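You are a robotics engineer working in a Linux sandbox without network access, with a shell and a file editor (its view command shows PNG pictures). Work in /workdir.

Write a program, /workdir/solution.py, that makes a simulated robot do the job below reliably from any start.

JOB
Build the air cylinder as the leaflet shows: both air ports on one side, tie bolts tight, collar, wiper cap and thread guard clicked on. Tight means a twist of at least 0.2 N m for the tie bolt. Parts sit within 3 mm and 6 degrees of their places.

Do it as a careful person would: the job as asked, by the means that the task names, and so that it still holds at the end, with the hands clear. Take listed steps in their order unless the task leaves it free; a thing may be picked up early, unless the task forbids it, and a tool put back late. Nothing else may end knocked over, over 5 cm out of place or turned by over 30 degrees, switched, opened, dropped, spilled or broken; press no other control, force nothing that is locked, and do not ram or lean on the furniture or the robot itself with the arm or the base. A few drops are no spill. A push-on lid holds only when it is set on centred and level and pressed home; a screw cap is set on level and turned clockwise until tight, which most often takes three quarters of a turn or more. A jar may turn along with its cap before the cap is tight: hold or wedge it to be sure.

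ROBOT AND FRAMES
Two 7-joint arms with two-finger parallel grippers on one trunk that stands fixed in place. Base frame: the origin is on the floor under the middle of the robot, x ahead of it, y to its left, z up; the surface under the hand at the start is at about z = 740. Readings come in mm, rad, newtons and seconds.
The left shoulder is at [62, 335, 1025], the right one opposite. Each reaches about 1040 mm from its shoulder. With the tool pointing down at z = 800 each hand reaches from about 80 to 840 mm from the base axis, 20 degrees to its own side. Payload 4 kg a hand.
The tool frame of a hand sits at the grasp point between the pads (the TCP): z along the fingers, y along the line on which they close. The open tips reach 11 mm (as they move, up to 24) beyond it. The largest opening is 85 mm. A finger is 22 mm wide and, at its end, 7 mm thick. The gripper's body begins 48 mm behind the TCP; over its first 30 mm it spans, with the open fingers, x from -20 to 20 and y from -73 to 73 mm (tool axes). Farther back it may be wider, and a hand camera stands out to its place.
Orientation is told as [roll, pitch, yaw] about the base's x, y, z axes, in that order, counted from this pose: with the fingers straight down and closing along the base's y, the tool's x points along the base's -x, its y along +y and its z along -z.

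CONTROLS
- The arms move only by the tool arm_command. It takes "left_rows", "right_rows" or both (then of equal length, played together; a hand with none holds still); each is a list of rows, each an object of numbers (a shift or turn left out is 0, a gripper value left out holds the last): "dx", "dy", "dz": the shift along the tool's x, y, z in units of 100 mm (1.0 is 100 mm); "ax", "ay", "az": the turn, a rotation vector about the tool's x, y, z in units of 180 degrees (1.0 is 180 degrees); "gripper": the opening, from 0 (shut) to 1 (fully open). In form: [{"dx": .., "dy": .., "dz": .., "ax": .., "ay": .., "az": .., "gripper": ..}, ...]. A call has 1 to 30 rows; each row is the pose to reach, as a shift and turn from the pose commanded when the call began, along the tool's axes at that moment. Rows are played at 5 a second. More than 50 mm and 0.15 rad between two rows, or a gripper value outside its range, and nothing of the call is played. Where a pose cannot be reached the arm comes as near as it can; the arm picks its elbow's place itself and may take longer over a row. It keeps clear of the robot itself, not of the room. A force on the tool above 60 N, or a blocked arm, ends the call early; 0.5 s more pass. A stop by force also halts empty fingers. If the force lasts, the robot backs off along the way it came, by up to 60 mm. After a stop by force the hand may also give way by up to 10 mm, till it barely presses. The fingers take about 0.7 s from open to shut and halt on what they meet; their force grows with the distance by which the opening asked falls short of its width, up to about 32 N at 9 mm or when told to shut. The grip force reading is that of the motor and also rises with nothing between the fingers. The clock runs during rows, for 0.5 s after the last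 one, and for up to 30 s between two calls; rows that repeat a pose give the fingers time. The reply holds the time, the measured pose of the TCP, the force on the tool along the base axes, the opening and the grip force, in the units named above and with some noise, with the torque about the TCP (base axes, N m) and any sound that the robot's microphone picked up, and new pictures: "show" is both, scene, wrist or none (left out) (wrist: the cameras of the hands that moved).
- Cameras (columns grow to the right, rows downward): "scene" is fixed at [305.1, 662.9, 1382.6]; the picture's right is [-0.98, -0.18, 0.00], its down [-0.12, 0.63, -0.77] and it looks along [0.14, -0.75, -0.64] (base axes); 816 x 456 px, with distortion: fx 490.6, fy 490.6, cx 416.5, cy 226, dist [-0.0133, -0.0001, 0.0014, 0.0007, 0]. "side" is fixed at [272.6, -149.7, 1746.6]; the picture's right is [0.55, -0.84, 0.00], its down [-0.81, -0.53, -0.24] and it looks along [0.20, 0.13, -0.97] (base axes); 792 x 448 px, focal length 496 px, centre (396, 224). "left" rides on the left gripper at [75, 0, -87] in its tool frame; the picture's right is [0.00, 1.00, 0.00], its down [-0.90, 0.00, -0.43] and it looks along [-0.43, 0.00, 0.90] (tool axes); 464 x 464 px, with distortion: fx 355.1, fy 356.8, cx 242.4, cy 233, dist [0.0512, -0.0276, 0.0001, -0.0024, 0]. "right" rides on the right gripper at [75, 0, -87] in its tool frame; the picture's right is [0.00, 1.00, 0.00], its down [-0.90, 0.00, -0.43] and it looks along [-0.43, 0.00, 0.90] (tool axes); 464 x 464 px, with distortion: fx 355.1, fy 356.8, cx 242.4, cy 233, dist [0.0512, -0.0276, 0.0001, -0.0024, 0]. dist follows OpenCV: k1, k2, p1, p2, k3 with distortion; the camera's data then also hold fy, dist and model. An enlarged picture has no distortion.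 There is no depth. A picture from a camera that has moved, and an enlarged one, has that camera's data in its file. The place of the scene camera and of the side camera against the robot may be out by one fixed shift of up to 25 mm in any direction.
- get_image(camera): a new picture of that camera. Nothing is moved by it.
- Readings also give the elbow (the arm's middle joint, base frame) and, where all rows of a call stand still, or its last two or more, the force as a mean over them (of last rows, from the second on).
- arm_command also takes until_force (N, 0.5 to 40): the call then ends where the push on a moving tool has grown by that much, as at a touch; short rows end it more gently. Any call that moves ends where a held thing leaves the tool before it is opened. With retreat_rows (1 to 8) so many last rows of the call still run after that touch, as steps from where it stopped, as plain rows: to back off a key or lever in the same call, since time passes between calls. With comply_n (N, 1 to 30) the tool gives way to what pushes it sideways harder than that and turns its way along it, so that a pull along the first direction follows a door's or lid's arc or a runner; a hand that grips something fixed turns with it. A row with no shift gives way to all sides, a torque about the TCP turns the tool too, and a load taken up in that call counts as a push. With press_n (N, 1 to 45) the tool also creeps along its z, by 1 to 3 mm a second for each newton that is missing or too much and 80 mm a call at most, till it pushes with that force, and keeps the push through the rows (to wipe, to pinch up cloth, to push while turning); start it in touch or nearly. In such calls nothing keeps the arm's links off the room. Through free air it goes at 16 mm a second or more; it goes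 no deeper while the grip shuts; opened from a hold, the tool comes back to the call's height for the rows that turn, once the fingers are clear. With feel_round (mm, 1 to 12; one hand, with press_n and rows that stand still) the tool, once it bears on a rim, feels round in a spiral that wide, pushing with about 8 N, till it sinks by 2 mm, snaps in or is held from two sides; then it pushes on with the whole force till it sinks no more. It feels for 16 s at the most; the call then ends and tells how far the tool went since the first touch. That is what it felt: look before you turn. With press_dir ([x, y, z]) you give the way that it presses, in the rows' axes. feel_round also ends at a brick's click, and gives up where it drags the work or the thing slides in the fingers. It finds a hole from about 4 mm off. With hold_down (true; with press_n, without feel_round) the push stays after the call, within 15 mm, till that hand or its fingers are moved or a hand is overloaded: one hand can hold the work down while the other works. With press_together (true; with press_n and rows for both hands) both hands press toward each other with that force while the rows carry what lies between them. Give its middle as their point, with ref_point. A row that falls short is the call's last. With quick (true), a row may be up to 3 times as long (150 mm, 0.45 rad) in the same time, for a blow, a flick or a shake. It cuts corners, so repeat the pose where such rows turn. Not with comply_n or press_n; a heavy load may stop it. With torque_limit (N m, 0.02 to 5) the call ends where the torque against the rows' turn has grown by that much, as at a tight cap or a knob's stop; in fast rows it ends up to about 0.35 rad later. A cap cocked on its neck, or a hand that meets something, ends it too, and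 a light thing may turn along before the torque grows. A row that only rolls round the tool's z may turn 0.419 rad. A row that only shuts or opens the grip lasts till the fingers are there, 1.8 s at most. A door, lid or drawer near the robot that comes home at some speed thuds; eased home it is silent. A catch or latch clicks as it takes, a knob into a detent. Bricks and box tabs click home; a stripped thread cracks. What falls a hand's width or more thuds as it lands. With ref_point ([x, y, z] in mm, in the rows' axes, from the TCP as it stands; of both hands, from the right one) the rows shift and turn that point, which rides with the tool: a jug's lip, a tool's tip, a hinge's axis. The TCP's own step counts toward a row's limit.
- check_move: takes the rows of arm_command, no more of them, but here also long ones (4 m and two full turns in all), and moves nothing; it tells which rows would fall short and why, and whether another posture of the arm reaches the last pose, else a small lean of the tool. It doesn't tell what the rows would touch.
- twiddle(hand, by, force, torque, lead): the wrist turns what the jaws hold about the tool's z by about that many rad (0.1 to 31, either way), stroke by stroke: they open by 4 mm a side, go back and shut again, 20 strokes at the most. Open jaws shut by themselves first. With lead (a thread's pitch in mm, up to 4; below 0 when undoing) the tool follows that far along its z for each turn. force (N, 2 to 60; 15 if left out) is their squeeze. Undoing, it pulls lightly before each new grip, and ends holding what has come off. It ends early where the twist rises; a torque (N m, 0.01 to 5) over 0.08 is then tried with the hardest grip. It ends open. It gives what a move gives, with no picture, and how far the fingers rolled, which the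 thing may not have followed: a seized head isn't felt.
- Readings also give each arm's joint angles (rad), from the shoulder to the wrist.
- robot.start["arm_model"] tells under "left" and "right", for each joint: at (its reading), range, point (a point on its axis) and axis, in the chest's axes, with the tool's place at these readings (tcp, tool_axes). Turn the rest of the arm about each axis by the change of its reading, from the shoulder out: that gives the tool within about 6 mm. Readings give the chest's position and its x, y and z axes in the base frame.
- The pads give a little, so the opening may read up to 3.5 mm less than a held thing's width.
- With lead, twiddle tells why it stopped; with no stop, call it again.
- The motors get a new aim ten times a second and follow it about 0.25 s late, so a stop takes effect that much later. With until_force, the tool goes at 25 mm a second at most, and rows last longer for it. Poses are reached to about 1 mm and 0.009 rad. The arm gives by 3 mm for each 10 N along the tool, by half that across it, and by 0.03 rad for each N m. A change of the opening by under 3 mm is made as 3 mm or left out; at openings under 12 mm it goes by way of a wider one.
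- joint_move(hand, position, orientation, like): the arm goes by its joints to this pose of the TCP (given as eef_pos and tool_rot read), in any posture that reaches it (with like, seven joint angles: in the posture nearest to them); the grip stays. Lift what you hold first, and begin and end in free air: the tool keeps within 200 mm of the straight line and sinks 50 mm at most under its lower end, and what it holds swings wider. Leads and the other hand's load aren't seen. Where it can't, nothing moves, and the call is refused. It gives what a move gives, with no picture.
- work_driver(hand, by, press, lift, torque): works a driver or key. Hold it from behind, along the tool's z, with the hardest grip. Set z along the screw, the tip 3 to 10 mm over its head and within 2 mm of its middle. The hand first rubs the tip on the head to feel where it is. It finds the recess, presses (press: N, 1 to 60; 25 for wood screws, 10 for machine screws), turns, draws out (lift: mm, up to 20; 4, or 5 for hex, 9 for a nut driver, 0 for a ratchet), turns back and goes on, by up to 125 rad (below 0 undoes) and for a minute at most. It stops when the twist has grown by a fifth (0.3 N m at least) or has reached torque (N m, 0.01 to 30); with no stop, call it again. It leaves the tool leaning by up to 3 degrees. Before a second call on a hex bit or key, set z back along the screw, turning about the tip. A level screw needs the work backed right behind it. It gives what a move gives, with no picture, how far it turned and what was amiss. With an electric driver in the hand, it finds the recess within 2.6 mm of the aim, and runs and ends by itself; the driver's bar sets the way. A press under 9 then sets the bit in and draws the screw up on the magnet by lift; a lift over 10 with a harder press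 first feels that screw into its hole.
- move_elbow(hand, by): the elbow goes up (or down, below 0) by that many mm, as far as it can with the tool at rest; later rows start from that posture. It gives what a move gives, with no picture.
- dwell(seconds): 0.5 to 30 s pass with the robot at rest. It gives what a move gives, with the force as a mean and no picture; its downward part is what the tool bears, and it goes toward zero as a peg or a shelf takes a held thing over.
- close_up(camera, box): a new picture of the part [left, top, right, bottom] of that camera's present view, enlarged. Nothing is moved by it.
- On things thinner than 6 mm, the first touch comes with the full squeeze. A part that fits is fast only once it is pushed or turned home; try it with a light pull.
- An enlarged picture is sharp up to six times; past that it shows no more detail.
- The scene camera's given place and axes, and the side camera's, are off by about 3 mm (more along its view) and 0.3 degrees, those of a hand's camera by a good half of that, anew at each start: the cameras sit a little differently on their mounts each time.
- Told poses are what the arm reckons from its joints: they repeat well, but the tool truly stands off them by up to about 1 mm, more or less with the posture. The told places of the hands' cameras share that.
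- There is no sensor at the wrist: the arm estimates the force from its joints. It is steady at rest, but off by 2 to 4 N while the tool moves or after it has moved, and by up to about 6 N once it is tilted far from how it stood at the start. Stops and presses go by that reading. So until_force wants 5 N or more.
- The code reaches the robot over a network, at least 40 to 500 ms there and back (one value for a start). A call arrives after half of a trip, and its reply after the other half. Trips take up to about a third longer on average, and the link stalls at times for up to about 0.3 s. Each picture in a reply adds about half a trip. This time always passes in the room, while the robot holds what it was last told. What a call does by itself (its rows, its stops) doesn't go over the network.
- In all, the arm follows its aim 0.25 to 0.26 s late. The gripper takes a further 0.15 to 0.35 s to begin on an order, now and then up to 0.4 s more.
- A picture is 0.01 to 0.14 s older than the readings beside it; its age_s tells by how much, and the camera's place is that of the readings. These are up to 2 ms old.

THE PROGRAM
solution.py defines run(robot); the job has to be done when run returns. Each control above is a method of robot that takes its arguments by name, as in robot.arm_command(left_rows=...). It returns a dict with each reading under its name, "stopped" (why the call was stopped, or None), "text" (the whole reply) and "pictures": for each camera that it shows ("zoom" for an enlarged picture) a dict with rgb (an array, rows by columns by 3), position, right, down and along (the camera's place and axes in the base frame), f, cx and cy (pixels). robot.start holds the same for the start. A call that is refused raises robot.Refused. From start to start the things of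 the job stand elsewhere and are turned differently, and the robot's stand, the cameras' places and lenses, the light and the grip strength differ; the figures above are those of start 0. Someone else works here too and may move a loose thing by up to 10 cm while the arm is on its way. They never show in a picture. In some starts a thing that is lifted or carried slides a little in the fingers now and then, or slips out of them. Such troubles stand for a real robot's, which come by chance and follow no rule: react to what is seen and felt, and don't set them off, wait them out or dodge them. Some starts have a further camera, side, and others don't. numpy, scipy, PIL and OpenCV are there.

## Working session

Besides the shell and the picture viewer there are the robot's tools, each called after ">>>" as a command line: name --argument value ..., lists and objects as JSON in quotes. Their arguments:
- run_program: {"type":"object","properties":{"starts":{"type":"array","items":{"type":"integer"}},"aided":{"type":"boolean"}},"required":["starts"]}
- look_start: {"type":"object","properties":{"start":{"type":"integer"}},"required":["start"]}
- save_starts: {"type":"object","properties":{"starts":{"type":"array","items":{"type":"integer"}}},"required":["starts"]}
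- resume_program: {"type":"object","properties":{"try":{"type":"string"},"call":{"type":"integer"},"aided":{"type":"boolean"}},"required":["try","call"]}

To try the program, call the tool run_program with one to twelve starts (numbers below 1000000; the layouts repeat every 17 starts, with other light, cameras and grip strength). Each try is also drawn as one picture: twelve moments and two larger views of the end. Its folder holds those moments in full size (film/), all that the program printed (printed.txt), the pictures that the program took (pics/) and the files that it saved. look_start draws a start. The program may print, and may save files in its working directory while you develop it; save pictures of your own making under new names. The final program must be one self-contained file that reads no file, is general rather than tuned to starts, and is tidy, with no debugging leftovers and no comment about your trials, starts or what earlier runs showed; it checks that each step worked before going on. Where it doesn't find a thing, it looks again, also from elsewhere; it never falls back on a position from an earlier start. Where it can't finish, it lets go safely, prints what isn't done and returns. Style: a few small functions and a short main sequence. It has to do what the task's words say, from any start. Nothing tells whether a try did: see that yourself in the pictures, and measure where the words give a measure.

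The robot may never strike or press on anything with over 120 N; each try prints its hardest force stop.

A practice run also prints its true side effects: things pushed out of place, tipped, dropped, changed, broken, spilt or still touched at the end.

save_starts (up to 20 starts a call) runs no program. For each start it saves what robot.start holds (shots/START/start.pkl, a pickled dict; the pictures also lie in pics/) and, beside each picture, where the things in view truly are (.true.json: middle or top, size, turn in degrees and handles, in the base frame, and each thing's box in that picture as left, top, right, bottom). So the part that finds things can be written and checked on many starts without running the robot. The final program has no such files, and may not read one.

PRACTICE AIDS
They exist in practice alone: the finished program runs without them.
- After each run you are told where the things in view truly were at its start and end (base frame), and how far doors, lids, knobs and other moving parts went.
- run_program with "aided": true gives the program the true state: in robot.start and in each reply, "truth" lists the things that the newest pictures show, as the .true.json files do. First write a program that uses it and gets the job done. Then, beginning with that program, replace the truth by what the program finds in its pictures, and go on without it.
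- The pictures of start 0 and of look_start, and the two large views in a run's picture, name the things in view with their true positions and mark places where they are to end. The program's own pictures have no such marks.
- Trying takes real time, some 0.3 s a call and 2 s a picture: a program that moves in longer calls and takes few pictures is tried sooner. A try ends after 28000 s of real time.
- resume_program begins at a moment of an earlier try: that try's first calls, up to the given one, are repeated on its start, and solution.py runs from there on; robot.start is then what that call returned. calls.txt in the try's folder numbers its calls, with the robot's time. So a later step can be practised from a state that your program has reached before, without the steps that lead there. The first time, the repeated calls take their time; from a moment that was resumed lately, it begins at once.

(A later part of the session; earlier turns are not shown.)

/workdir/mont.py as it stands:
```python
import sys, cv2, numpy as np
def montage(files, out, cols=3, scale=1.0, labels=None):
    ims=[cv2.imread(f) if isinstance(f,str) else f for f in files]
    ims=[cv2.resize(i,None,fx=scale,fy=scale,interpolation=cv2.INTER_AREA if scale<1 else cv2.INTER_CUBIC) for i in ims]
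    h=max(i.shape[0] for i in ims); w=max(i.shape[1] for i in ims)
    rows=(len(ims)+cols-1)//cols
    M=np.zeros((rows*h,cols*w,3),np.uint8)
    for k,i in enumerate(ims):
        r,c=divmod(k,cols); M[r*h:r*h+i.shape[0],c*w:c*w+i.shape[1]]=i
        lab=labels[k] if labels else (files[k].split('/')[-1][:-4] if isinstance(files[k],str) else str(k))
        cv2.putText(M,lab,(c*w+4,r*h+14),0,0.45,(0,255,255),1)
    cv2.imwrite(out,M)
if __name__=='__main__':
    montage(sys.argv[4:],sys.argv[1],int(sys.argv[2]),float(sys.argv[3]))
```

```bash
cd /workdir && cat src/e_arm.py src/f_plan.py
```

```text
# ---------------------------------------------------------------- the arms

CAMERA = np.array([75.0, 0.0, -87.0])
OPTICS = np.array([[0, 1, 0], [-0.9024, 0, -0.431], [-0.431, 0, 0.9024]])  # the camera's right, down and along
UPPER_ARM, FOREARM, WRIST, EASY_REACH = 420.8, 314.3, 309.5, 722
SHOULDER_TORQUE = 33.8  # N m, the most that leaves enough for lifting
OPEN = 85


def tip(opening):
    """How far the finger tips stand beyond the TCP."""
    return np.sqrt(57.15 ** 2 - (opening / 2 - 5.5) ** 2) - 32.25


def gripper(opening, end, step=np.inf, inset=0):
    """Solids of the hand in the tool frame, with the finger tips at `end`."""
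    w = opening / 2
    finger = ((11, w + inset, w + 8, end - 14, end), (11, w + inset, w + 13, end - 38, end - 14),
              (18, w + inset, w + 30, -48, end - 36), (18, 42, 50 + 0.55 * w, -66, -48), (18, 42, 66 + 0.17 * w, -96, -66))
    body = ((-20, 20), (-42, 42), (-103, -48)), ((-55, -27), (-18, 18), (-121, -85)), ((65, 99), (-15, 15), (-119, -85))
    wrist = box((30, 77), (-48, 48), (-165, -140), 2 * step), np.vstack([circle(r, z) for r, z in (
        (38, -103), (38, -140), (46, -170), (46, -220), (50, -290), (50, -360))])
    return ([box((-x, x), (side * a, side * b), (low, high), step) for x, a, b, low, high in finger for side in (-1, 1)]
            + [box(*spans, step) for spans in body] + list(wrist))


class Arm:
    """An arm with its gripper and camera.

    `load` is the part that it holds, in the tool frame, at the opening `hold`; `release` is the opening that lets it go;
    `source` is that part as it lay, with the pose in which it was gripped.
    """

    def __init__(self, robot, hand):
        self.robot, self.hand, side = robot, hand, 1 if hand == 'left' else -1
        self.shoulder = robot.start['chest position'] + np.array([60, 330 * side, 0])
        self.rest, self.other_rest = np.array([240, 330 * side, 1120]), np.array([240, -330 * side, 1120])
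        self.signs = np.array([-side, 1, side, 1, side, 1, side])
        self.lens, self.correction, self.grey = robot.start['pictures'][hand], np.zeros(6), None
        self.load, self.hold, self.release, self.source = None, 0, OPEN, None
        self.sounds, self.mishaps, self.mount = '', [], LEVEL
        self.read(robot.start)
        self.mount = self.poses(self.joints[None])[1][0].T @ self.R

    def read(self, reply, aim=None):
        """Takes in a reply. `aim` is the pose that was commanded, and is kept unless the tool has not got there."""
        self.at = np.array(reply[self.hand + '_eef_pos'])
        self.R = Rotation.from_euler('xyz', reply[self.hand + '_tool_rot']).as_matrix() @ DOWN
        self.aim = aim if aim and not reply['stopped'] and np.linalg.norm(aim[0] - self.at) < 2.5 else (self.at, self.R)
        self.joints, self.width = reply[self.hand + '_joint angles'] * self.signs, reply[self.hand + '_width']
        self.sounds += str(reply.get('heard', ''))
        if self.load and self.width < self.hold - 4:
            name = self.load.name
            self.grip(min(self.hold + 8, OPEN))
            raise Trouble(f'the {name} slipped out of the fingers')
        return reply['stopped'] or ''

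    def poses(self, joints):
        """The tool poses for rows of joint angles."""
        upper = Rotation.from_euler('ZYZ', joints[:, :3])
        fore = upper * Rotation.from_euler('Y', joints[:, 3:4])
        R = (fore * Rotation.from_euler('ZYZ', joints[:, 4:])).as_matrix() @ self.mount
        return self.shoulder + UPPER_ARM * upper.apply(UP) + FOREARM * fore.apply(UP) + WRIST * R[..., 2], R

    def posture(self, at, R):
        """The joint angles, elbow up, for one tool pose or for many."""
        d = at - WRIST * R[..., 2] - self.shoulder
        elbow = np.arccos(np.clip(((d * d).sum(-1) - UPPER_ARM ** 2 - FOREARM ** 2) / (2 * UPPER_ARM * FOREARM), -1, 1))
        swing = np.arctan2(d[..., 1], d[..., 0])
        lift = np.arctan2(gap(d, 0), d[..., 2]) - np.arctan2(FOREARM * np.sin(elbow), UPPER_ARM + FOREARM * np.cos(elbow))
        fore = Rotation.from_euler('ZY', np.stack([swing, lift + elbow], -1))
        wrist = (fore.inv() * Rotation.from_matrix(R @ self.mount.T)).as_euler('ZYZ')
        return np.concatenate([np.stack([swing, lift, 0 * lift, elbow], -1), wrist], -1)

    def elbow(self, at, R):
        """For many tool poses, how far to the right the elbow may stick out. It wanders if the wrist is nearly straight."""
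        joints = self.posture(at, R)
        room = np.outer(np.where(joints[:, 5] < 0.45, 295, 115), [0, -1, 0])
        return self.shoulder + UPPER_ARM * Rotation.from_euler('ZY', joints[:, :2]).apply(UP) + room

    def strain(self, at, R, weight=0):
        """Zero for a comfortable pose, more near the arm's limits or after a mishap there, infinite beyond the limits."""
        elbow, twist, bend, roll = np.moveaxis(abs(self.posture(at, R)[..., 3:]), -1, 0)
        wrist = at - WRIST * R[..., 2]
        apart = np.minimum(gap(at, self.other_rest), gap(wrist, self.other_rest))
        torque = (30.6 * gap(wrist, self.shoulder) + (10 + weight) * gap(at, self.shoulder)) / 1000
        room = np.array([elbow - 0.25, 2.5 - elbow, (2.8 - twist) / 3, (bend - 0.25) / 1.5, 1.97 - bend, (2.8 - roll) / 1.5,
                         apart / 300 - 0.7, (SHOULDER_TORQUE - torque) / 5])
        mishaps = sum((gap(at, place) < 40) & ((R * axes).sum((-2, -1)) > 2.85) for place, axes in self.mishaps)
        return np.where(room.min(0) > 0, 2 * np.maximum(0, 0.4 - room).sum(0) + mishaps, np.inf)

    def mishap(self, text):
        """A trouble that may be due to the present pose, which is less liked from now on."""
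        self.mishaps.append((self.at, self.R))
        return Trouble(text)

    def within_reach(self, at, R):
        """The orientation tipped, wrist toward the shoulder, until the arm reaches the place in it."""
        for _ in range(2):
            d = at - WRIST * R[..., 2] - self.shoulder
            axis, excess = np.cross(R[..., 2], unit(d)), np.linalg.norm(d, axis=-1) - EASY_REACH
            R = turn(axis * np.clip(excess / WRIST / (axis * axis).sum(-1), 0, 0.5)[..., None]) @ R
        return R

    def play(self, path, opening=None, **options):
        """Runs through tool poses, and returns why it stopped early, if it did."""
        for first in range(0, len(path), 30):
            rows, (start, axes) = [], self.aim
            for at, R in path[first:first + 30]:
                shift, spin = (at - start) @ axes / 100, Rotation.from_matrix(axes.T @ R).as_rotvec() / np.pi
                rows.append(dict(zip(('dx', 'dy', 'dz', 'ax', 'ay', 'az'), [*shift.tolist(), *spin.tolist()])))
            if opening is not None:
                rows[0]['gripper'] = min(float(opening) / OPEN, 1.0)
            reply = self.robot.arm_command(**{self.hand + '_rows': rows}, **options)
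            stopped = self.read(reply, (at, R))
            if stopped:
                return stopped
        return ''

    def move(self, at, R=None, step=40, touch=None, opening=None):
        """Goes straight to a pose. With `touch` (N) it stops on contact, and tells whether it did.

        The force reading wanders, so a contact far from the goal counts only when it is met twice.
        """
        R, met = self.aim[1] if R is None else R, np.inf
        for _ in range(5):
            start, axes = self.aim
            spin = Rotation.from_matrix(R @ axes.T).as_rotvec()
            n = int(max(np.linalg.norm(at - start) / step, np.linalg.norm(spin) / 0.14)) + 1
            path = [(start + (at - start) * k / n, turn(spin * k / n) @ axes) for k in [*range(1, n + 1), n]]
            stopped = self.play(path, opening, **({'until_force': touch} if touch else {}))
            short = np.linalg.norm(at - self.at)
            if touch and 'force' in stopped:
                if short < 9 or short > met - 4:
                    return True
                met = short
            elif stopped and 'held thing' not in stopped:
                raise self.mishap(stopped)
            elif not stopped and (short < 2.5 or touch and short < 6):
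                return short >= 2.5 and touch < 10
        raise self.mishap(f'the {self.hand} hand falls short of its goal')

    def jump(self, at, R, joints, splits=2):
        """Goes to a pose by the joints; in stages, and at last in straight steps, if the swing is refused."""
        try:
            stopped = self.read(self.robot.joint_move(
                hand=self.hand, position=at.tolist(), like=(joints * self.signs).tolist(),
                orientation=Rotation.from_matrix(R @ DOWN).as_euler('xyz').tolist()), (at, R))
        except self.robot.Refused:
            way = np.linspace(self.joints, joints, 5)[1:]
            poses = list(zip(*self.poses(way)))
            if splits:
                self.jump(*poses[1], way[1], splits - 1)
                return self.jump(at, R, joints, splits - 1)
            for pose in poses[:-1] + [(at, R)]:
                self.move(*pose)
            return
        if stopped and 'held thing' not in stopped:
            raise self.mishap(stopped)
        if stopped:
            self.jump(at, R, joints)

    def rise(self, height):
        self.move(self.aim[0] + height * UP, step=8)

    def grip(self, opening):
        self.load = None
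        self.play([self.aim] * 4, opening)

    def let_go(self):
        self.grip(self.release)
        self.rise(25)

    def press(self, force, **options):
        """Pushes straight down with a steady force."""
        self.play([self.aim] * 9, press_n=force, press_dir=(-UP @ self.R).tolist(), **options)
        self.aim = self.at, self.R

    def carry(self, part):
        """Takes note of where the held part is."""
        self.load = Part(part.name, (part.at - self.at) @ self.R, self.R.T @ part.Q)

    def held(self):
        return Part(self.load.name, self.at + self.R @ self.load.at, self.R @ self.load.Q)

    def solids(self):
        return [self.at + solid @ self.R.T for solid in gripper(self.width, tip(self.width) + 1)[:11]]

    def picture(self):
        return View(self.robot.get_image(camera=self.hand)['pictures'][self.hand], self.correction).hide_hand(self.solids())

    def zoom(self, points, margin):
        """An enlarged picture of these points and of so many mm round them."""
        d = ((points - self.at) @ self.R - CAMERA) @ OPTICS.T
        scale, side = self.lens['f'] / d[:, 2:].clip(20), len(self.lens['rgb']) - 1
        uv = [self.lens['cx'], self.lens['cy']] + scale * d[:, :2]
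        low, high = (uv - margin * scale).min(0).clip(0, side), (uv + margin * scale).max(0).clip(0, side)
        size = int(max(side / 6, *(high - low)))
        left, top = ((low + high - size) / 2).clip(0, side - size).astype(int).tolist()
        reply = self.robot.close_up(camera=self.hand, box=[left, top, left + size, top + size])
        return View(reply['pictures']['zoom'], self.correction, self.grey).hide_hand(self.solids())


# ---------------------------------------------------------------- planning

@dataclass(frozen=True)
class Recipe:
    """How a part is held and set in. Heights count from its underside."""
    width: float            # between the pads while it is held
    tips: float = 1         # height of the finger tips
    aim: float = 0          # how far above its seat it is brought before it is let go
    slop: float = 2         # how much higher than that it may come to rest
    free: float = 0         # the height on the cylinder from which it may be left to slide down
    squeeze: float = 0      # the opening that is asked for to hold it
    lean: float = 0.6       # the most that the hand may lean
    sides: tuple = ()       # heights at which it may also be held from the side
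    inside: float = 0       # for a soft ring that is held by its bore: the opening at which the fingers are free in it
    wall: float = 0         # for a soft ring that is held by its wall: how far that is from its axis
    weight: float = 0       # N
    clicks: bool = False
    flips: bool = False     # whether it may be held like this while it is upside down, too


GRIP_ON_KNOB = 153
RECIPES = {
    'base': Recipe(80, 15, lean=0.75, weight=12),
    'barrel seal': Recipe(31, 0.5, aim=3, slop=8, squeeze=35, lean=0, inside=26),
    'bumper ring': Recipe(31, 0, aim=6.5, squeeze=31, lean=0.45),
    'piston rod': Recipe(16, 131, aim=-4, slop=14, sides=(110, 85), weight=4),
    'piston seal': Recipe(48.8, free=84, lean=0.75),
    'guide ring': Recipe(48.8, free=84, lean=0.75),
    'magnet ring': Recipe(47, free=84, lean=0.75),
    'piston disc': Recipe(48.3, free=180),
    'collar': Recipe(28, aim=2, free=180, clicks=True),
    'barrel': Recipe(57, 79, free=58, sides=(70,)),
    'stepped seal': Recipe(20.6, 2.3, aim=3.5, slop=6, squeeze=24.6, lean=0, inside=17.6),
    'head': Recipe(34, 28, aim=-2, slop=5, lean=0.45, weight=4.5),
    'tie bolt': Recipe(24.8, 141, aim=-2, slop=8, sides=(GRIP_ON_KNOB,)),
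    'guide bush': Recipe(23.2, 18, aim=-2, slop=4.5, sides=(22,)),
    'wiper cap': Recipe(32.4, 2, aim=5, slop=6, clicks=True),
    'thread guard': Recipe(19, 4, aim=8, slop=6, clicks=True),
}
# Further holds on a fallen part, which only serve to set it down elsewhere.
SPARE_HOLDS = {
    'barrel seal': Recipe(3.5, -2.5, lean=1, wall=26),
    'bumper ring': Recipe(31, squeeze=31, sides=(4, 9)),
    'piston seal': Recipe(48.8, sides=(4, 9)),
    'guide ring': Recipe(48.8, sides=(4, 9)),
    'magnet ring': Recipe(47, sides=(4, 8)),
    'piston disc': Recipe(48.3, sides=(4, 8)),
    'collar': Recipe(28, 0, lean=0.75, sides=(5, 10), flips=True),
    'barrel': Recipe(57, 79, sides=(48,)),
    'stepped seal': Recipe(9, 0.5, lean=1, wall=24.5, flips=True),
    'head': Recipe(34, 27, lean=1),
    'tie bolt': Recipe(6, 141, lean=-1, sides=(115, 85, 55)),
    'guide bush': Recipe(23.2, 18, sides=(14,)),
    'wiper cap': Recipe(32.4, 1, lean=0.75, sides=(6.5, 12), flips=True),
    'thread guard': Recipe(19, 4, lean=0.75, sides=(4, 9, 13.5), flips=True),
}
CRUISE = 960  # things are carried above this height
CLICK = 30    # N, the push that takes a snap fit home


def spread(name, recipe):
    """The opening with which a part is approached and let go."""
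    across = 2 * SHAPES[name].face[1] if recipe.tips < 2 and not recipe.wall else 0
    return recipe.inside or min(OPEN, max(recipe.width, across) + 14)


@lru_cache(None)
def cloud(opening, width):
    """Points on the hand, and for each the clearance that it should keep below itself."""
    P = np.vstack(gripper(opening, tip(width), 8, 3))
    return P, 0.15 * (tip(width) - P[:, 2])


def upright_grasp(name, lean, tips, width):
    """A part in the frame of a hand that leans over it, with the fingers' lowest corner at height `tips`.

    The part's axis runs through the middle of what the pads cover of it.
    """
    R, side, slope = tool(0, lean), np.copysign(1, lean), np.tan(abs(lean)) + 1e-9
    depth = 0.6 * min(SHAPES[name].height - tips, 20)
    inward = (min(depth / slope, 22 / np.cos(lean) - depth * slope) - depth * slope) / 2
    return Part(name, (R @ [11 * side, 0, tip(width)] + [side * inward, 0, -tips]) @ R, R.T)


def grasps(name, recipe):
    """The ways to hold a part, with their costs. One that is pressed on while it is held needs a nearly upright hand."""
    most = 0.15 if recipe.clicks and not recipe.free else recipe.lean
    leans = [0] + [side * lean for lean in (0.07, 0.15, 0.3, 0.45, 0.6, 0.75, 1) for side in (1, -1)]
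    found = [(0, upright_grasp(name, lean, recipe.tips, recipe.width)) for lean in leans if abs(lean) <= most]
    found += [(0, Part(name, *grasp.reversed())) for _, grasp in found if recipe.flips]
    if recipe.wall:
        found = [(0, Part(name, grasp.at + [0, y, 0], grasp.Q)) for _, grasp in found for y in (-recipe.wall, recipe.wall)]
    for depth, height, lean, side in product((7, 3), recipe.sides, np.radians(np.arange(30, 140, 15)), (-1, 1)):
        R = tool(0, side * lean)
        found.append((3.5 - depth / 2, Part(name, np.array([0, 0, tip(recipe.width) - depth]) - height * UP @ R, R.T)))
    return found


def shows_tip(grasp):
    """Whether the camera sees the far end of a bolt that is held like this, past its knob."""
    end, knob = (unit(grasp.point([0, 0, height]) - CAMERA) for height in (0, GRIP_ON_KNOB))
    return end @ OPTICS[2] > 0.87 and end @ knob < np.cos(0.2)


def tool_pose(grasp, part, spin=LEVEL):
    """Where the tool is while it has this grasp on the part, for one spin about the part's axis or for many."""
    R = part.Q @ spin @ grasp.Q.T
    return part.at - R @ grasp.at, R


def placed(points, at, R):
    return at[..., None, :] + points @ np.swapaxes(R, -1, -2)


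def way_up(arm, at, R, points, floor):
    """Poses that take the points straight up above `floor`, tipped where the arm's reach ends."""
    height = np.maximum(floor - placed(points, at, R)[..., 2].min(-1), 0)[..., None]
    return [(at + share * height * UP, arm.within_reach(at + share * height * UP, R)) for share in (0.25, 0.5, 0.75, 1)]


def effort(arm, relief, at, R, hand, lift=0, load=None):
    """The cost of working at each of these tool poses, of rising from it by `lift`, and of the way on up."""
    weight = RECIPES[load.name].weight if load else 0
    cost = 1.5 * np.arccos(np.clip(-R[:, 2, 2], -1, 1)) + arm.strain(at, R, weight) + arm.strain(at + lift * UP, R, weight)
    cost += relief.crowding(arm.elbow(at, R)[:, None]) + np.where(abs(R[:, 2, 1]) < 0.3, 0, np.inf)
    k = np.isfinite(cost)
    if k.any():
        points = np.vstack([hand[0][::2], *(load.solids() if load else [])])
        way = way_up(arm, (at + lift * UP)[k], R[k], points, CRUISE)
        crowding = relief.crowding(placed(hand[0], at[k], R[k]), hand[1])
        for stop, tipped in way:
            angle = np.linalg.norm(tipped[..., 2] - R[k, :, 2], axis=1)
            if angle.max() > 0.01:
                crowding = np.maximum(crowding, np.where(angle > 0.01, relief.crowding(placed(points, stop, tipped)), 0))
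        cost[k] += crowding + angle + arm.strain(stop, tipped) / 2
    return cost


def clearing(part):
    """How far above the grasp the hand looks at a part, which is also how far it first lifts it."""
    return max(50, part.shape.height - RECIPES[part.name].tips + 25) if part.upright else 70


@dataclass
class Plan:
    cost: float
    arm: Arm = None
    recipe: Recipe = None
    grasp: Part = None
    spin: np.ndarray = None  # about the part's axis, between its pose in the grasp and its goal
    rise: float = 0          # how far above its aim the part is let go, for the hand to stay off the rod


def plan_carry(cell, part, goal, entry, recipe):
    """The cheapest way to carry a part to `goal`, coming down from the height `entry`."""
    bench, hand = cell.bench, cloud(spread(part.name, recipe), recipe.width)
    spins = np.array([rz(a) for a in ((0, np.pi) if part.name == 'base' else SPINS)])
    hollow = [p for p in bench.built if recipe.inside and p.name == 'barrel' and gap(p.at, part.at) < 12]
    around = bench.relief([part] + hollow)
    beside = bench.relief([part] + bench.flush_with(goal))
    best, aim = Plan(np.inf), goal.raised(max(recipe.aim, 0))
    for (dislike, grasp), arm in product(grasps(part.name, recipe), cell.arms):
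        if goal.gauge is KNOB and not shows_tip(grasp):
            continue
        take = dislike + effort(arm, around, *tool_pose(grasp, part, spins), hand, clearing(part), grasp)
        if take.min() >= best.cost:
            continue
        at, R = tool_pose(grasp, aim, spins)
        rises = beside.rises(placed(hand[0][hand[0][:, 2] < -47], at, R)).clip(0)[..., None] * bool(recipe.free)
        rise, clear = rises[3], np.minimum(rises[-1], rises[3] + 20)
        put = effort(arm, beside, at + clear * UP, R, hand, np.maximum(entry + 12 - aim.at[2] - clear, 0), grasp)
        put += (0.01 * rise + 8 * (rise > max(TABLE + recipe.free - aim.at[2], 0)))[:, 0]
        i, j = [(take + put).argmin()] * 2 if part.shape.plate else (take.argmin(), put.argmin())
        cost = take[i] + put[j] + cell.change_over(arm)
        if cost < best.cost:
            held = Part(part.name, grasp.at, grasp.Q @ spins[i].T)
            best = Plan(cost, arm, recipe, held, spins[j] @ spins[i].T, rise[j, 0])
    return best


def plan_look(cell, arms, target, yaws, leans, distances, unlike=()):
    """The cost, the arm and the tool pose of the best view of a point, preferably unlike some earlier views."""
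    choices = list(product(yaws, leans, distances))
    R = np.array([tool(yaw, lean) for yaw, lean, _ in choices])
    at = np.array([target - Rk @ (CAMERA + distance * OPTICS[2]) for Rk, (_, _, distance) in zip(R, choices)])
    liking = np.array([abs(lean - leans[0]) * 5 + abs(distance - distances[0]) / 80 for _, lean, distance in choices])
    liking += sum(30 * np.exp(9 * (R @ OPTICS[2] @ unit(target - view.eye) - 1)) for view in unlike)
    relief, eyes = cell.bench.relief(), at + R @ CAMERA
    in_way = Relief(cell.bench.beside(target)).rises(np.linspace(target, eyes, 40, axis=1)[:, 8:])[5] > 0
    costs = liking + 4 * in_way + [effort(arm, relief, at, R, cloud(OPEN, OPEN)) + cell.change_over(arm) for arm in arms]
    i, k = np.unravel_index(costs.argmin(), costs.shape)
    return costs[i, k], arms[i], at[k], R[k]


def remoteness(cell, places):
    """How far beyond the comfortable reach of both arms these places lie."""
    near, far = np.sort([gap(places, arm.shoulder) for arm in cell.arms], 0)
    return np.maximum(0, far - 620) + 3 * np.maximum(0, near - 610)


def free_spots(cell, part, Q):
    """Clear places on the table for a part in this orientation, the best first, with their costs."""
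    places, relief, r = cell.bench.free_places(), cell.bench.relief([part]), 0.7 * part.shape.radius
    outline = np.vstack([box((-r, r), (-r, r), (0, part.shape.height), 14), *part.shape.hulls]) @ Q.T
    room = relief.room(places[:, None] + outline).min(1)
    costs = 60 / room.clip(1, 70) + remoteness(cell, places) / 15 + gap(places, [450, 0, 0]) / 300
    costs[room <= 8] = np.inf
    spots, underside = [], (np.vstack(part.shape.hulls) @ Q.T)[:, 2].min()
    while len(spots) < 3 and np.isfinite(costs.min()):
        k = costs.argmin()
        spots.append((costs[k], Part(part.name, places[k] - underside * UP, Q)))
        costs[gap(places, places[k]) < 50] = np.inf
    return spots


def plan_aside(cell, part):
    """The cheapest way to carry a part to a clear place, and that place.

    It is stood up there if it can be; or else let go aslant, so that it falls onto its underside; or else laid down.
    """
    shape = part.shape
    slants = [slant for slant in (0.6, 1.05, 1.25) if slant < np.arctan2(shape.radius, shape.height / 2) - 0.1]
    slants += [np.pi / 2] * bool(shape.height > shape.radius or tilt(part.Q) > 2)
    yaws = SPINS[::6] if shape.plate and not part.upright else [0]
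    poses = [(0, rz(heading(part.Q) + yaw)) for yaw in yaws if part.name != 'tie bolt']
    recipes = [replace(RECIPES[part.name], aim=0, free=0, clicks=False)]
    if not part.upright:
        poses += [(6 + 4 * slant ** 2 + 3 * np.cos(yaw), rz(yaw) @ ry(slant)) for slant, yaw in product(slants, SPINS[::6])]
        recipes += [SPARE_HOLDS[part.name]] if part.name in SPARE_HOLDS else []
    best = np.inf, Plan(np.inf), None
    for dislike, Q in sorted(poses, key=lambda t: t[0]):
        for (cost, goal), recipe in product(free_spots(cell, part, Q), recipes):
            if dislike + cost < best[0]:
                plan = plan_carry(cell, part, goal.raised(1), TABLE, recipe)
                best = min(best, (dislike + cost + plan.cost, plan, goal), key=lambda t: t[0])
    return best[1:]
```

```bash
cd /workdir && python3 - <<'EOF'
import cv2,glob
from mont import montage
fs=['runs/060_start131/pics/%s_zoom.png'%k for k in ('202','203','208','217','218')]
montage([cv2.imread(f) for f in fs],'m1.png',3,0.7,[f[-12:] for f in fs])
EOF
grep -c . runs/060_start126/calls.txt; ls runs/060_start131/pics | grep png | tr '\n' ' ' | cut -c1-1500
```

```text
1227
000_left.png 000_right.png 000_scene.png 000_side.png 011_left.png 015_left.png 019_left.png 025_right.png 029_right.png 032_right.png 037_zoom.png 042_zoom.png 048_zoom.png 053_zoom.png 061_zoom.png 067_zoom.png 072_zoom.png 077_zoom.png 085_zoom.png 093_zoom.png 107_zoom.png 108_zoom.png 118_zoom.png 119_zoom.png 124_zoom.png 134_zoom.png 135_zoom.png 144_zoom.png 145_zoom.png 149_zoom.png 163_zoom.png 164_zoom.png 173_zoom.png 174_zoom.png 179_zoom.png 190_zoom.png 191_zoom.png 202_zoom.png 203_zoom.png 208_zoom.png 217_zoom.png 218_zoom.png 232_zoom.png 233_zoom.png 239_zoom.png 244_zoom.png 257_left.png 260_left.png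 264_left.png 269_right.png 272_right.png 275_right.png 278_zoom.png 279_zoom.png 284_zoom.png 285_zoom.png 289_zoom.png 294_zoom.png 298_zoom.png 302_zoom.png 307_zoom.png 311_zoom.png 315_zoom.png 320_zoom.png 324_zoom.png 330_left.png 333_left.png 336_left.png 342_right.png 345_right.png 348_right.png 351_zoom.png 352_zoom.png 357_zoom.png 358_zoom.png 362_zoom.png 366_zoom.png 370_zoom.png 374_zoom.png 379_zoom.png 383_zoom.png 387_zoom.png 392_zoom.png 396_zoom.png 402_left.png 405_left.png 408_left.png 413_right.png 416_right.png 420_right.png 423_zoom.png 424_zoom.png 428_zoom.png 429_zoom.png 433_zoom.png 441_zoom.png 448_zoom.png 452_zoom.png 455_zoom.png 459_zoom.png 463_zoom.png 467_zoom.png 471_zoom.png 477_left.png 480_left.png 483_left.png 489_right.png 492_right.png 495_right.png 498_zoom.png 499_zoom.png 503_zoom.png 504_zoom.png 508_zoom.png 5
```

View /workdir/m1.png

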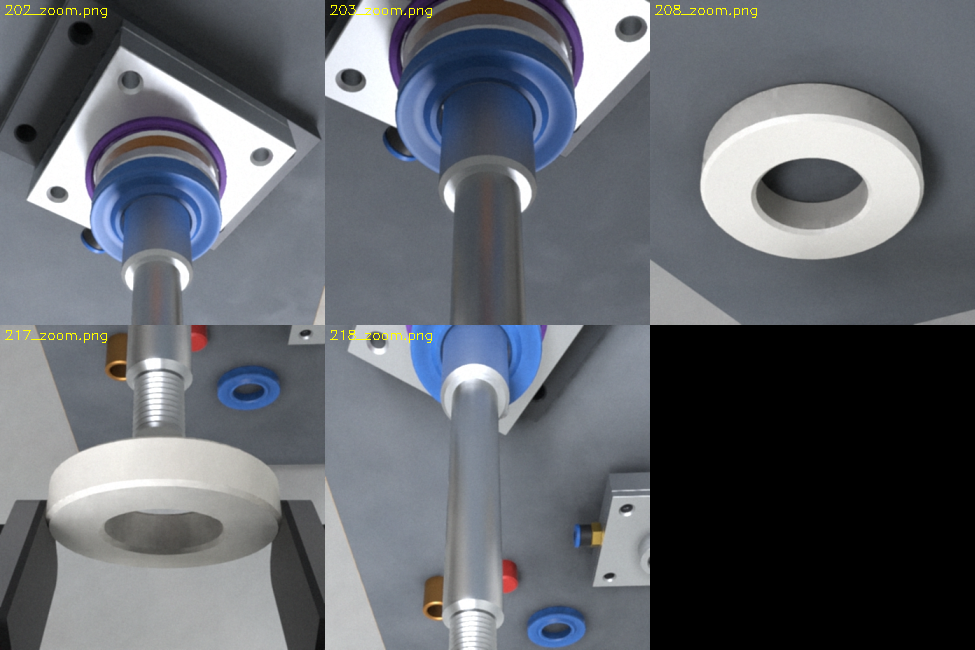

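```bash
cd /workdir && ls runs/060_start126/pics | grep png | sort -n | awk -F_ '$1>=270 && $1<=820' | tr '\n' ' '; echo; ls runs/060_start126/film
```

```text
270_zoom.png 274_zoom.png 287_zoom.png 288_zoom.png 298_zoom.png 299_zoom.png 303_zoom.png 314_zoom.png 315_zoom.png 325_zoom.png 326_zoom.png 330_zoom.png 341_left.png 345_left.png 348_left.png 353_right.png 356_right.png 359_right.png 362_zoom.png 363_zoom.png 368_zoom.png 369_zoom.png 384_zoom.png 385_zoom.png 390_zoom.png 391_zoom.png 397_left.png 400_left.png 403_left.png 408_right.png 412_right.png 415_right.png 418_zoom.png 419_zoom.png 423_zoom.png 424_zoom.png 430_zoom.png 439_zoom.png 440_zoom.png 452_zoom.png 453_zoom.png 458_zoom.png 459_zoom.png 474_zoom.png 475_zoom.png 480_zoom.png 481_zoom.png 487_left.png 490_left.png 493_left.png 498_right.png 501_right.png 504_right.png 507_zoom.png 508_zoom.png 513_zoom.png 514_zoom.png 529_zoom.png 530_zoom.png 534_zoom.png 535_zoom.png 542_left.png 545_left.png 548_left.png 553_right.png 556_right.png 559_right.png 562_zoom.png 563_zoom.png 567_zoom.png 568_zoom.png 573_zoom.png 584_left.png 587_left.png 590_left.png 595_right.png 598_right.png 601_right.png 604_zoom.png 605_zoom.png 610_zoom.png 611_zoom.png 626_zoom.png 627_zoom.png 631_zoom.png 632_zoom.png 638_left.png 642_left.png 645_left.png 650_right.png 653_right.png 656_right.png 659_zoom.png 660_zoom.png 664_zoom.png 665_zoom.png 669_zoom.png 680_left.png 683_left.png 686_left.png 691_right.png 694_right.png 697_right.png 700_zoom.png 701_zoom.png 705_zoom.png 706_zoom.png 710_zoom.png 711_zoom.png 715_zoom.png 716_zoom.png 719_zoom.png 720_zoom.png 723_zoom.png 724_zoom.png 727_zoom.png 731_zoom.png 735_zoom.png 739_zoom.png 751_left.png 754_left.png 757_left.png 762_right.png 765_right.png 768_right.png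 771_zoom.png 772_zoom.png 776_zoom.png 777_zoom.png 782_zoom.png 783_zoom.png 786_zoom.png 787_zoom.png 790_zoom.png 791_zoom.png 794_zoom.png 795_zoom.png 798_zoom.png 802_zoom.png 806_zoom.png 811_zoom.png 820_zoom.png 
00_0s.png
01_72s.png
02_167s.png
03_279s.png
04_443s.png
05_869s.png
06_1089s.png
07_1509s.png
08_1859s.png
09_2290s.png
10_3271s.png
11_3455s.png
```

```bash
cd /workdir && cat src/b_view.py src/d_bench.py
```

```text
# ---------------------------------------------------------------- pictures

def edge_field(image, blur):
    """Edge strength (0 to 1) with the direction of the edge's normal as a doubled complex angle."""
    soft = cv2.GaussianBlur(image, (0, 0), blur)
    g = cv2.Sobel(soft, -1, 1, 0) + 1j * cv2.Sobel(soft, -1, 0, 1)
    return (g * g).sum(2) / (np.linalg.norm(g, axis=2) + 20) ** 2


class View:
    """A picture with its camera.

    `hidden` marks the pixels that nearer things cover; `layers` are the pictures whose edges count.
    """

    def __init__(self, picture, correction=np.zeros(6), grey=None):
        self.told = picture
        axes = np.array([picture['right'], picture['down'], picture['along']]).T
        self.eye = picture['position'] + axes @ correction[:3]
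        self.axes = axes @ turn(correction[3:] / 100)
        self.focal = np.array([picture['f'], picture.get('fy', picture['f'])])
        self.centre = np.array([picture['cx'], picture['cy']])
        self.dist = np.array(picture.get('dist', np.zeros(5)), float)
        self.rgb = picture['rgb'].astype(np.float32)
        self.soft = cv2.GaussianBlur(self.rgb, (0, 0), 0.8)
        self.hidden, self.hand = np.zeros((2, *self.rgb.shape[:2]), np.uint8)
        self.grey = np.log(np.median(self.rgb[:len(self.rgb) * 2 // 3:4, ::4], (0, 1)) + 10) if grey is None else grey
        self.layers, self.fields, self.plans = [self.rgb], {}, {}

    def field(self, blur):
        if blur not in self.fields:
            self.fields[blur] = np.mean([edge_field(layer, blur) for layer in self.layers], 0)
        return self.fields[blur]

    def depth(self, P):
        return (P - self.eye) @ self.axes[:, 2]

    def project(self, P):
        d = (P - self.eye) @ self.axes
        x, y = np.moveaxis(np.clip(d[..., :2] / np.maximum(d[..., 2:], 1), -1.5, 1.5), -1, 0)
        k1, k2, p1, p2 = self.dist[:4]
        r2 = x * x + y * y
        s = 1 + k1 * r2 + k2 * r2 * r2 + 2 * p1 * y + 2 * p2 * x
        return np.stack([x * s + p2 * r2, y * s + p1 * r2], -1) * self.focal + self.centre

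    def ray(self, uv):
        xy = cv2.undistortPoints(((np.reshape(uv, (-1, 1, 2)) - self.centre) / self.focal), np.eye(3), self.dist)[:, 0]
        return unit(np.c_[xy, np.ones(len(xy))] @ self.axes.T)

    def hide(self, solids):
        for solid in solids:
            solid = solid[self.depth(solid) > 10]
            if len(solid) > 2:
                cv2.fillConvexPoly(self.hidden, cv2.convexHull(self.project(solid).astype(np.int32)), 1)
        return self

    def hide_hand(self, solids):
        """Hides the pads, and what is black where the rest of the hand may be."""
        light = np.log(self.soft + 10).max(2) - self.grey.max()
        self.hide(solids[4:]).hidden &= cv2.dilate((light < -0.55).astype(np.uint8), np.ones((9, 9)))
        self.hand = self.hide(solids[:4]).hidden.copy()
        return self

    def hide_only(self, solids):
        self.hidden = self.hand.copy()
        return self.hide(solids)

    def sample(self, image, uv, blank=0):
        """The image's nearest pixels; `blank` outside the picture and where it is hidden."""
        u, v = np.moveaxis(np.rint(uv).astype(int), -1, 0)
        height, width = self.hidden.shape
        cu, cv = u.clip(2, width - 3), v.clip(2, height - 3)
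        return np.where((cu == u) & (cv == v) & (self.hidden[cv, cu] == 0), image[cv, cu], blank)

    def shows(self, P):
        return self.sample(self.hidden, self.project(P), 1) == 0

    def tints(self, rgb):
        """Log red/green, log blue/green and log brightness, against the picture's median."""
        c = np.log(rgb + 10) - self.grey
        return np.stack([c[..., 0] - c[..., 1], c[..., 2] - c[..., 1], c.max(-1)], -1)

    def colours(self, P):
        """The tints at those of the points that are visible."""
        u, v = np.rint(self.project(P[self.shows(P)])).astype(int).T
        return self.tints(self.rgb[v, u]) if len(u) else np.zeros((1, 3))

    def plan(self, height, area, pixel):
        """The edge field of a level plane over `area` (x range, y range), as seen from straight above."""
        if height not in self.plans:
            x, y = np.meshgrid(np.arange(*area[0], pixel), np.arange(*area[1], pixel))
            uv = self.project(np.dstack([x, y, np.full(x.shape, height)])).astype(np.float32)
            image = cv2.remap(self.rgb, uv[..., 0], uv[..., 1], cv2.INTER_LINEAR)
            self.plans = {height: (x, y, uv, edge_field(image, 0.8))}
        return self.plans[height]

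    def outline(self, shape, at, Q):
        """The visible edge points of a shape, with their pixels and their normals in the picture."""
        P, T = shape.edges(np.linalg.solve(Q, self.eye - at))
        P, T = at + P @ Q.T, T @ Q.T
        P, T = P[self.shows(P)], T[self.shows(P)]
        uv = self.project(P)
        return P, uv, unit(self.project(P + 0.1 * T) - uv)[:, ::-1] * [-1, 1]

    def scores(self, outline, shifts, step, share=1):
        """How well an outline lies on edges after each of these shifts, which are `step` apart."""
        P, uv, normal = outline
        moves = np.stack([self.project(P + share * way) - uv for way in LEVEL])
        blur = round(max(0.7, 0.8 * step * self.focal[0] / self.depth(P).mean()), 1)
        return (self.sample(self.field(blur), uv + np.tensordot(shifts, moves, 1)) * (normal @ [1, -1j]) ** 2).real.mean(1)

    def search(self, shape, at, Q, reach, pivot=np.inf):
        """The best level shift of an outline within `reach`, and its score. A pivot height stays put."""
        P, *_ = outline = self.outline(shape, at, Q)
        if len(P) < 20:
            return at, 0.0
        step = max(0.3, 0.7 * self.depth(P).mean() / self.focal[0], reach / 25)
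        ticks = np.arange(-reach, reach + step / 2, step)
        shifts = np.array(list(product(ticks, ticks, [0])))
        scores = self.scores(outline, shifts, step, 1 - (P - at) @ Q[:, 2:] / pivot)
        return at + shifts[scores.argmax()], scores.max()

    def pull(self, uv, normal, spread):
        """How far along their normals the nearest edges lie from these pixels, and how clear they are."""
        d = np.arange(-np.ceil(3 * spread) - 1, np.ceil(3 * spread) + 1.1, 0.5)
        X = (uv[:, None] + normal[:, None] * d[:, None]).astype(np.float32)
        strips = cv2.remap(self.soft, X[..., 0], X[..., 1], cv2.INTER_LINEAR, borderMode=cv2.BORDER_REPLICATE)
        slope = np.linalg.norm(np.gradient(strips, d, axis=1), axis=2)
        bell = np.exp(-0.5 * (d / spread) ** 2)
        weight = slope * slope / (slope + 6) * bell + 1e-9
        return weight @ d / weight.sum(1), weight.sum(1) / (weight.sum(1) + 2 * bell.sum())

    def fit(self, shape, at, Q, reach, play, deep=0, frame=LEVEL):
        """The pose near a guess, also up to `deep` along the line of sight, and its score."""
        sight, fits = unit(at + Q[:, 2] * shape.face[2] - self.eye), []
        for d in np.arange(-deep, deep + 1, 1.5):
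            pose = self.search(shape, at + sight * d, Q, reach)[0], Q
            for spreads in ((6, 5, 4, 3, 3, 2), (2, 2, 1.5, 1.5, 1, 1, 1)):
                pose = refine([self], shape, *pose, play, spreads, frame)
            fits.append((*pose, self.search(shape, *pose, 0)[1]))
        return max(fits, key=lambda t: t[2] - 0.015 * gap(t[0], at))

    def in_sight(self, part):
        """The share of a part's edges that the picture can show."""
        return self.shows(part.point(part.gauge.edges((self.eye - part.at) @ part.Q)[0])).mean()


def refine(views, shape, at, Q, play, spreads, frame=LEVEL):
    """Settles an outline on the edges of the views. `play` is the expected error along the frame's axes and about them."""
    outlines = [(view, *view.outline(shape, at, Q)) for view in views]
    outlines = [(view, P, normal) for view, P, _, normal in outlines if len(P) >= 20]
    if not outlines:
        return at, Q
    x, stiffness, middle = np.zeros(6), (np.array(play) + 1e-6) ** -2.0, outlines[0][1].mean(0)
    for spread in spreads:
        A, b = np.diag(stiffness), -x * stiffness
        for view, P, normal in outlines:
            arms = (P - middle) @ turn(frame @ x[3:]).T
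            P = middle + frame @ x[:3] + arms
            uv = view.project(P)
            offset, weight = view.pull(uv, normal, spread)
            ways = [*frame.T, *(np.cross(axis, arms) for axis in frame.T)]
            J = np.array([((view.project(P + way / 1000) - uv) * normal).sum(1) * 1000 for way in ways])
            A, b = A + J * weight / 4 @ J.T, b + J * weight / 4 @ offset * 1.5
        x += np.linalg.solve(A, b)
    return middle + frame @ x[:3] + turn(frame @ x[3:]) @ (at - middle), turn(frame @ x[3:]) @ Q


# ---------------------------------------------------------------- the bench

MARGINS = (-2, 0, 2, 4, 8, 14, 24)
CROWDING = np.array([np.inf, 16, 8, 4, 2, 0.8, 0.3, 0])  # cost by the number of margins that are kept
RACK_TOP = np.array([(-25, -43, 42), (25, -43, 42), (25, -267, 42), (-25, -267, 42)], float)
LEAFLET_FACE = np.array([(0, -210, 1), (0, 210, 1), (145, 210, 251), (145, -210, 251)], float)
RAILS = 13.7  # the barrel seal is laid out on two rails of this height
# Distinct colours come first, so that the grey parts are looked for among fewer things.
PLAIN_FIRST = ('barrel seal', 'stepped seal', 'piston seal', 'piston seal', 'bumper ring', 'wiper cap', 'thread guard',
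               'collar', 'magnet ring', 'guide bush', 'head', 'base', 'piston disc', 'guide ring', 'barrel', 'piston rod',
               *['tie bolt'] * 4)


class Relief:
    """Height maps of what stands on the bench, widened by each of the margins."""
    CORNER, CELL = np.array([0, -750]), 2.0

    def __init__(self, solids):
        top = np.full((750, 600), TABLE, np.float32)
        for solid in sorted(solids, key=lambda s: s[:, 2].max()):
            cells = np.rint((solid[:, :2] - self.CORNER) / self.CELL).astype(np.int32)
            cv2.fillConvexPoly(top, cv2.convexHull(cells), float(solid[:, 2].max()))
        discs = [cv2.getStructuringElement(cv2.MORPH_ELLIPSE, (abs(m) + 1,) * 2) for m in MARGINS]
        self.maps = [(cv2.erode if m < 0 else cv2.dilate)(top, disc) for m, disc in zip(MARGINS, discs)]

    def cells(self, P):
        i, j = np.moveaxis(np.rint((P[..., :2] - self.CORNER) / self.CELL).astype(int), -1, 0)
        return j.clip(0, 749) * 600 + i.clip(0, 599)

    def room(self, P):
        """The level distance from each point to the nearest thing."""
        free = (self.maps[1] <= TABLE).astype(np.uint8)
        return self.CELL * cv2.distanceTransform(free, cv2.DIST_L2, 5).take(self.cells(P))

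    def rises(self, P, slack=np.inf):
        """For each margin: how far each set of points has to go up to keep it. `slack` caps the margin below."""
        cells, z = self.cells(P), P[..., 2]
        return np.array([(top.take(cells) + np.minimum(m, slack) - z).max(-1) for m, top in zip(MARGINS, self.maps)])

    def crowding(self, P, slack=np.inf):
        return CROWDING[(self.rises(P, slack) <= 0.01).sum(0)]


class Bench:
    """What stands where: the furniture, the loose parts, and the cylinder as far as it is built."""

    def __init__(self):
        self.rack = self.leaflet = None
        self.loose, self.built = [], []

    @property
    def base(self):
        return self.built[0]

    def add(self, part):
        (self.built if part.name == 'base' else self.loose).append(part)

    def remove(self, part):
        self.loose, self.built = ([p for p in parts if p is not part] for parts in (self.loose, self.built))

    def missing(self):
        known = [part.name for part in self.loose + self.built]
        return [name for name in SHAPES if known.count(name) < PLAIN_FIRST.count(name)]

    def on_rack(self, P):
        return self.rack[0] + np.asarray(P, float) @ self.rack[1].T

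    def racked(self, views):
        """The bolts that stand in the rack."""
        slots = [Part('tie bolt', self.on_rack((0, -71 - 56 * k, 5.5)), self.rack[1]) for k in range(4)]
        return [bolt for score, bolt in (best_sight(views, slot, 5) for slot in slots) if score > 0.25]

    def fixtures(self):
        at, Q = self.leaflet
        slabs = [at + box((x - 2, 280 - 0.8 * x), (-212, 212), (0, 1.75 * (x + 10))) @ Q.T for x in range(0, 150, 10)]
        return slabs + [self.on_rack(box((-26, 26), ys, (0, top))) for ys, top in (((-267, -43), 42), ((-345, -267), 26))]

    def surroundings(self):
        """The stand of the barrel seal, the table's two open edges, the two walls, and the work place beyond the tape."""
        return [self.on_rack(box(*spans)) for spans in (
            ((-26, 26), (-43, 38), (0, RAILS - 1)),
            ((-340, 335), (-465, -436), (0, 0.1)), ((-500, -310), (-460, 900), (0, 0.1)),
            ((-900, 500), (-800, -457), (0, 900)), ((335, 600), (-800, 900), (0, 900)),
            ((-320, 335), (460, 900), (0, 80)), ((80, 335), (460, 900), (0, 300)))]

    def solids(self, without=()):
        return self.fixtures() + [s for part in self.loose + self.built if part not in without for s in part.solids()]

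    def relief(self, without=()):
        return Relief(self.solids(without) + self.surroundings() if self.rack else [])

    def beside(self, point):
        """The solids other than those that stand round this point."""
        return self.solids([part for part in self.loose + self.built if gap(part.at, point) < 10])

    def flush_with(self, goal):
        """The built parts that the fingers come down on by design when they set a part on the cylinder."""
        on_cylinder = self.built and gap(goal.at, self.base.at) < 45
        return [part for part in self.built if on_cylinder and part.name not in ('piston rod', 'tie bolt')]

    def in_front_of(self, part, height):
        """What may cover a view from above onto the part at this height."""
        return [np.maximum(s, [-np.inf, -np.inf, height]) for s in self.solids([part]) if s[:, 2].max() > height + 1]

    def area(self, near=np.zeros(3), reach=np.inf):
        """The x range and the y range of the work place, or of what lies within reach of a point."""
        low, high = self.on_rack([(-345, -465, 0), (335, 450, 0)])
        return tuple(zip(np.maximum(low, near - reach), np.minimum(high, near + reach)))[:2]

    def free_places(self):
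        return self.on_rack(list(product(range(-280, 200, 12), range(-390, 340, 12), [0])))

    def shift_cylinder(self, anchor, at, Q):
        """Takes the built parts along to where one of them has been seen."""
        spin, old = rz(heading(Q @ anchor.Q.T)), anchor.at.copy()
        for part in self.built:
            part.at, part.Q = np.append(at[:2], old[2]) + spin @ (part.at - old), spin @ part.Q

    def anchor(self):
        """The square part that is on top of the cylinder, by which it is located."""
        return [part for part in self.built if part.shape.plate][-1]

    def summit(self):
        return max(s[:, 2].max() for part in self.built for s in part.solids())

    def find_fixtures(self, views):
        at, Q, score = locate(views, RACK_TOP, (650, -90, TABLE), 240)
        if score < 0.8:
            raise Trouble('the bolt rack is not in sight')
        self.rack = at, Q
        self.leaflet = locate(views, LEAFLET_FACE, self.on_rack((100, 165, 0)), 90)[:2]

    def find(self, views, name):
        found = [c for view in views * (name != 'tie bolt') for c in upright_candidates(view, name, TABLE, self.area())
                 if gap(c[1].at, self.rack[0]) > 35]
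        if name == 'barrel seal':
            found += [c for view in views for c in upright_candidates(view, name, TABLE + RAILS, self.area())
                      if gap(c[1].at, self.rack[0]) < 25]
        score, part = max(found, key=lambda t: t[0], default=(0, None))
        return part if score > 0.4 else None

    def perches(self, area):
        """Points over an area at which the middle of a fallen part may be: just above the table or above other things."""
        P = np.stack(np.meshgrid(*(np.arange(*span, 4) for span in (*area, (TABLE + 4, TABLE + 200)))), -1).reshape(-1, 3)
        relief = Relief(self.fixtures()[-2:] + [s for part in self.loose + self.built for s in part.solids()])
        return P[P[:, 2] < relief.maps[-1].take(relief.cells(P)) + 28]

    def lookalikes(self, name):
        """The solids of the known things that could be taken for this part."""
        shape, parts = SHAPES[name], self.loose + self.built
        if shape.colour is METAL:
            return self.solids() + self.surroundings()[:3]
        return (self.fixtures()[:-2] + [p.solids()[-1] for p in parts if p.shape.plate]
                + [s for p in parts if hue_match(np.array([*p.shape.colour, 0]), shape) > 0.1 for s in p.solids()])

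    def hints(self, views, name):
        """The places at which a part that does not stand on the table is most likely to be."""
        views, found = [view.hide_only(self.lookalikes(name)) for view in views], []
        if name not in LONG:
            return blobs(views, name, self.perches(self.area()))
        for _, part in settled(views, long_guesses(views, name, self.area())):
            found += [part.middle] * all(gap(part.middle, other) > 50 for other in found)
        return found[:3]

    def identify(self, views, name, near):
        """The pose in which close views of a place show a part best, and its score. Standing on the table is favoured."""
        views, area = [view.hide_only(self.lookalikes(name)) for view in views], self.area(near, 90)
        if name in LONG:
            guesses = long_guesses(views, name, self.area(near, 170))
        else:
            middle = blobs(views, name, self.perches(area))[0]
            guesses = short_guesses([view.hide_only(self.in_front_of(None, middle[2] + 6)) for view in views], name, middle)
        found = [c for c in settled(views, guesses) if np.vstack(c[1].solids())[:, 2].min() > TABLE - 6]
        for view in views * (name != 'tie bolt'):
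            found += [(1.2 * agreement(views, part), part) for _, part in upright_candidates(view, name, TABLE, area, 1)]
        score, part = max(found, key=lambda t: t[0], default=(0, None))
        if part and part.shape.plate:
            face_port(views[0], part)
        elif part and part.shape.reversible and part.Q[2, 2] < 0:
            part.at, part.Q = part.reversed()
        return score, part

    def follow_cylinder(self, views):
        """Looks for the cylinder if it does not stand where it stood."""
        anchor = self.anchor()
        if best_sight(views, anchor, 4)[0] < 0.3:
            found = [c for view in views for c in upright_candidates(view, anchor.name, anchor.at[2], self.area())]
            score, seen = max((c for c in found if gap(c[1].at, anchor.at) < 130), key=lambda t: t[0], default=(0, None))
            if score > 0.3:
                self.shift_cylinder(anchor, seen.at, seen.Q)

    def update(self, views, afresh):
        """Confirms the known parts, and looks for the others standing on the table."""
        def hide(solids):
            for view in views:
                view.hide(solids)

        if self.rack is None:
            self.find_fixtures(views)
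        hide(self.fixtures()[:-2])
        if self.built:
            self.follow_cylinder(views)
        wanted = sorted(PLAIN_FIRST, key=self.missing().count)  # a lost part is easily taken for one that is not
        known, doubtful, self.loose = self.loose, [], self.racked(views)
        for part in [part for part in known if part.gauge is not KNOB and not (afresh and part.upright)]:
            score, moved = best_sight(views, part, 4)
            (self.loose if score > 0.4 else doubtful).append(moved if score > 0.4 else part)
        for part in self.built + self.loose:
            if part.name in wanted:
                wanted.remove(part.name)
                hide(part.solids())
            else:
                self.remove(part)
        for name in wanted:
            if name != 'barrel seal':
                hide(self.fixtures()[-2:] + self.surroundings()[:1])
            part = self.find(views, name) or next((p for p in doubtful if p.name == name and p not in self.loose), None)
            if part:
                self.add(part)
                hide(part.solids())
```

```bash
cd /workdir && python3 - <<'EOF'
import cv2,glob
from mont import montage
ks='326 330 362 363 368 369 385 391 419 424 430 439 440 453 459 475 481 573 706 739'.split()
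fs=['runs/060_start126/pics/%s_zoom.png'%k for k in ks]
montage([cv2.imread(f) for f in fs],'m1.png',5,0.62,[f[-12:] for f in fs])
EOF
```

```text
(no output)
```

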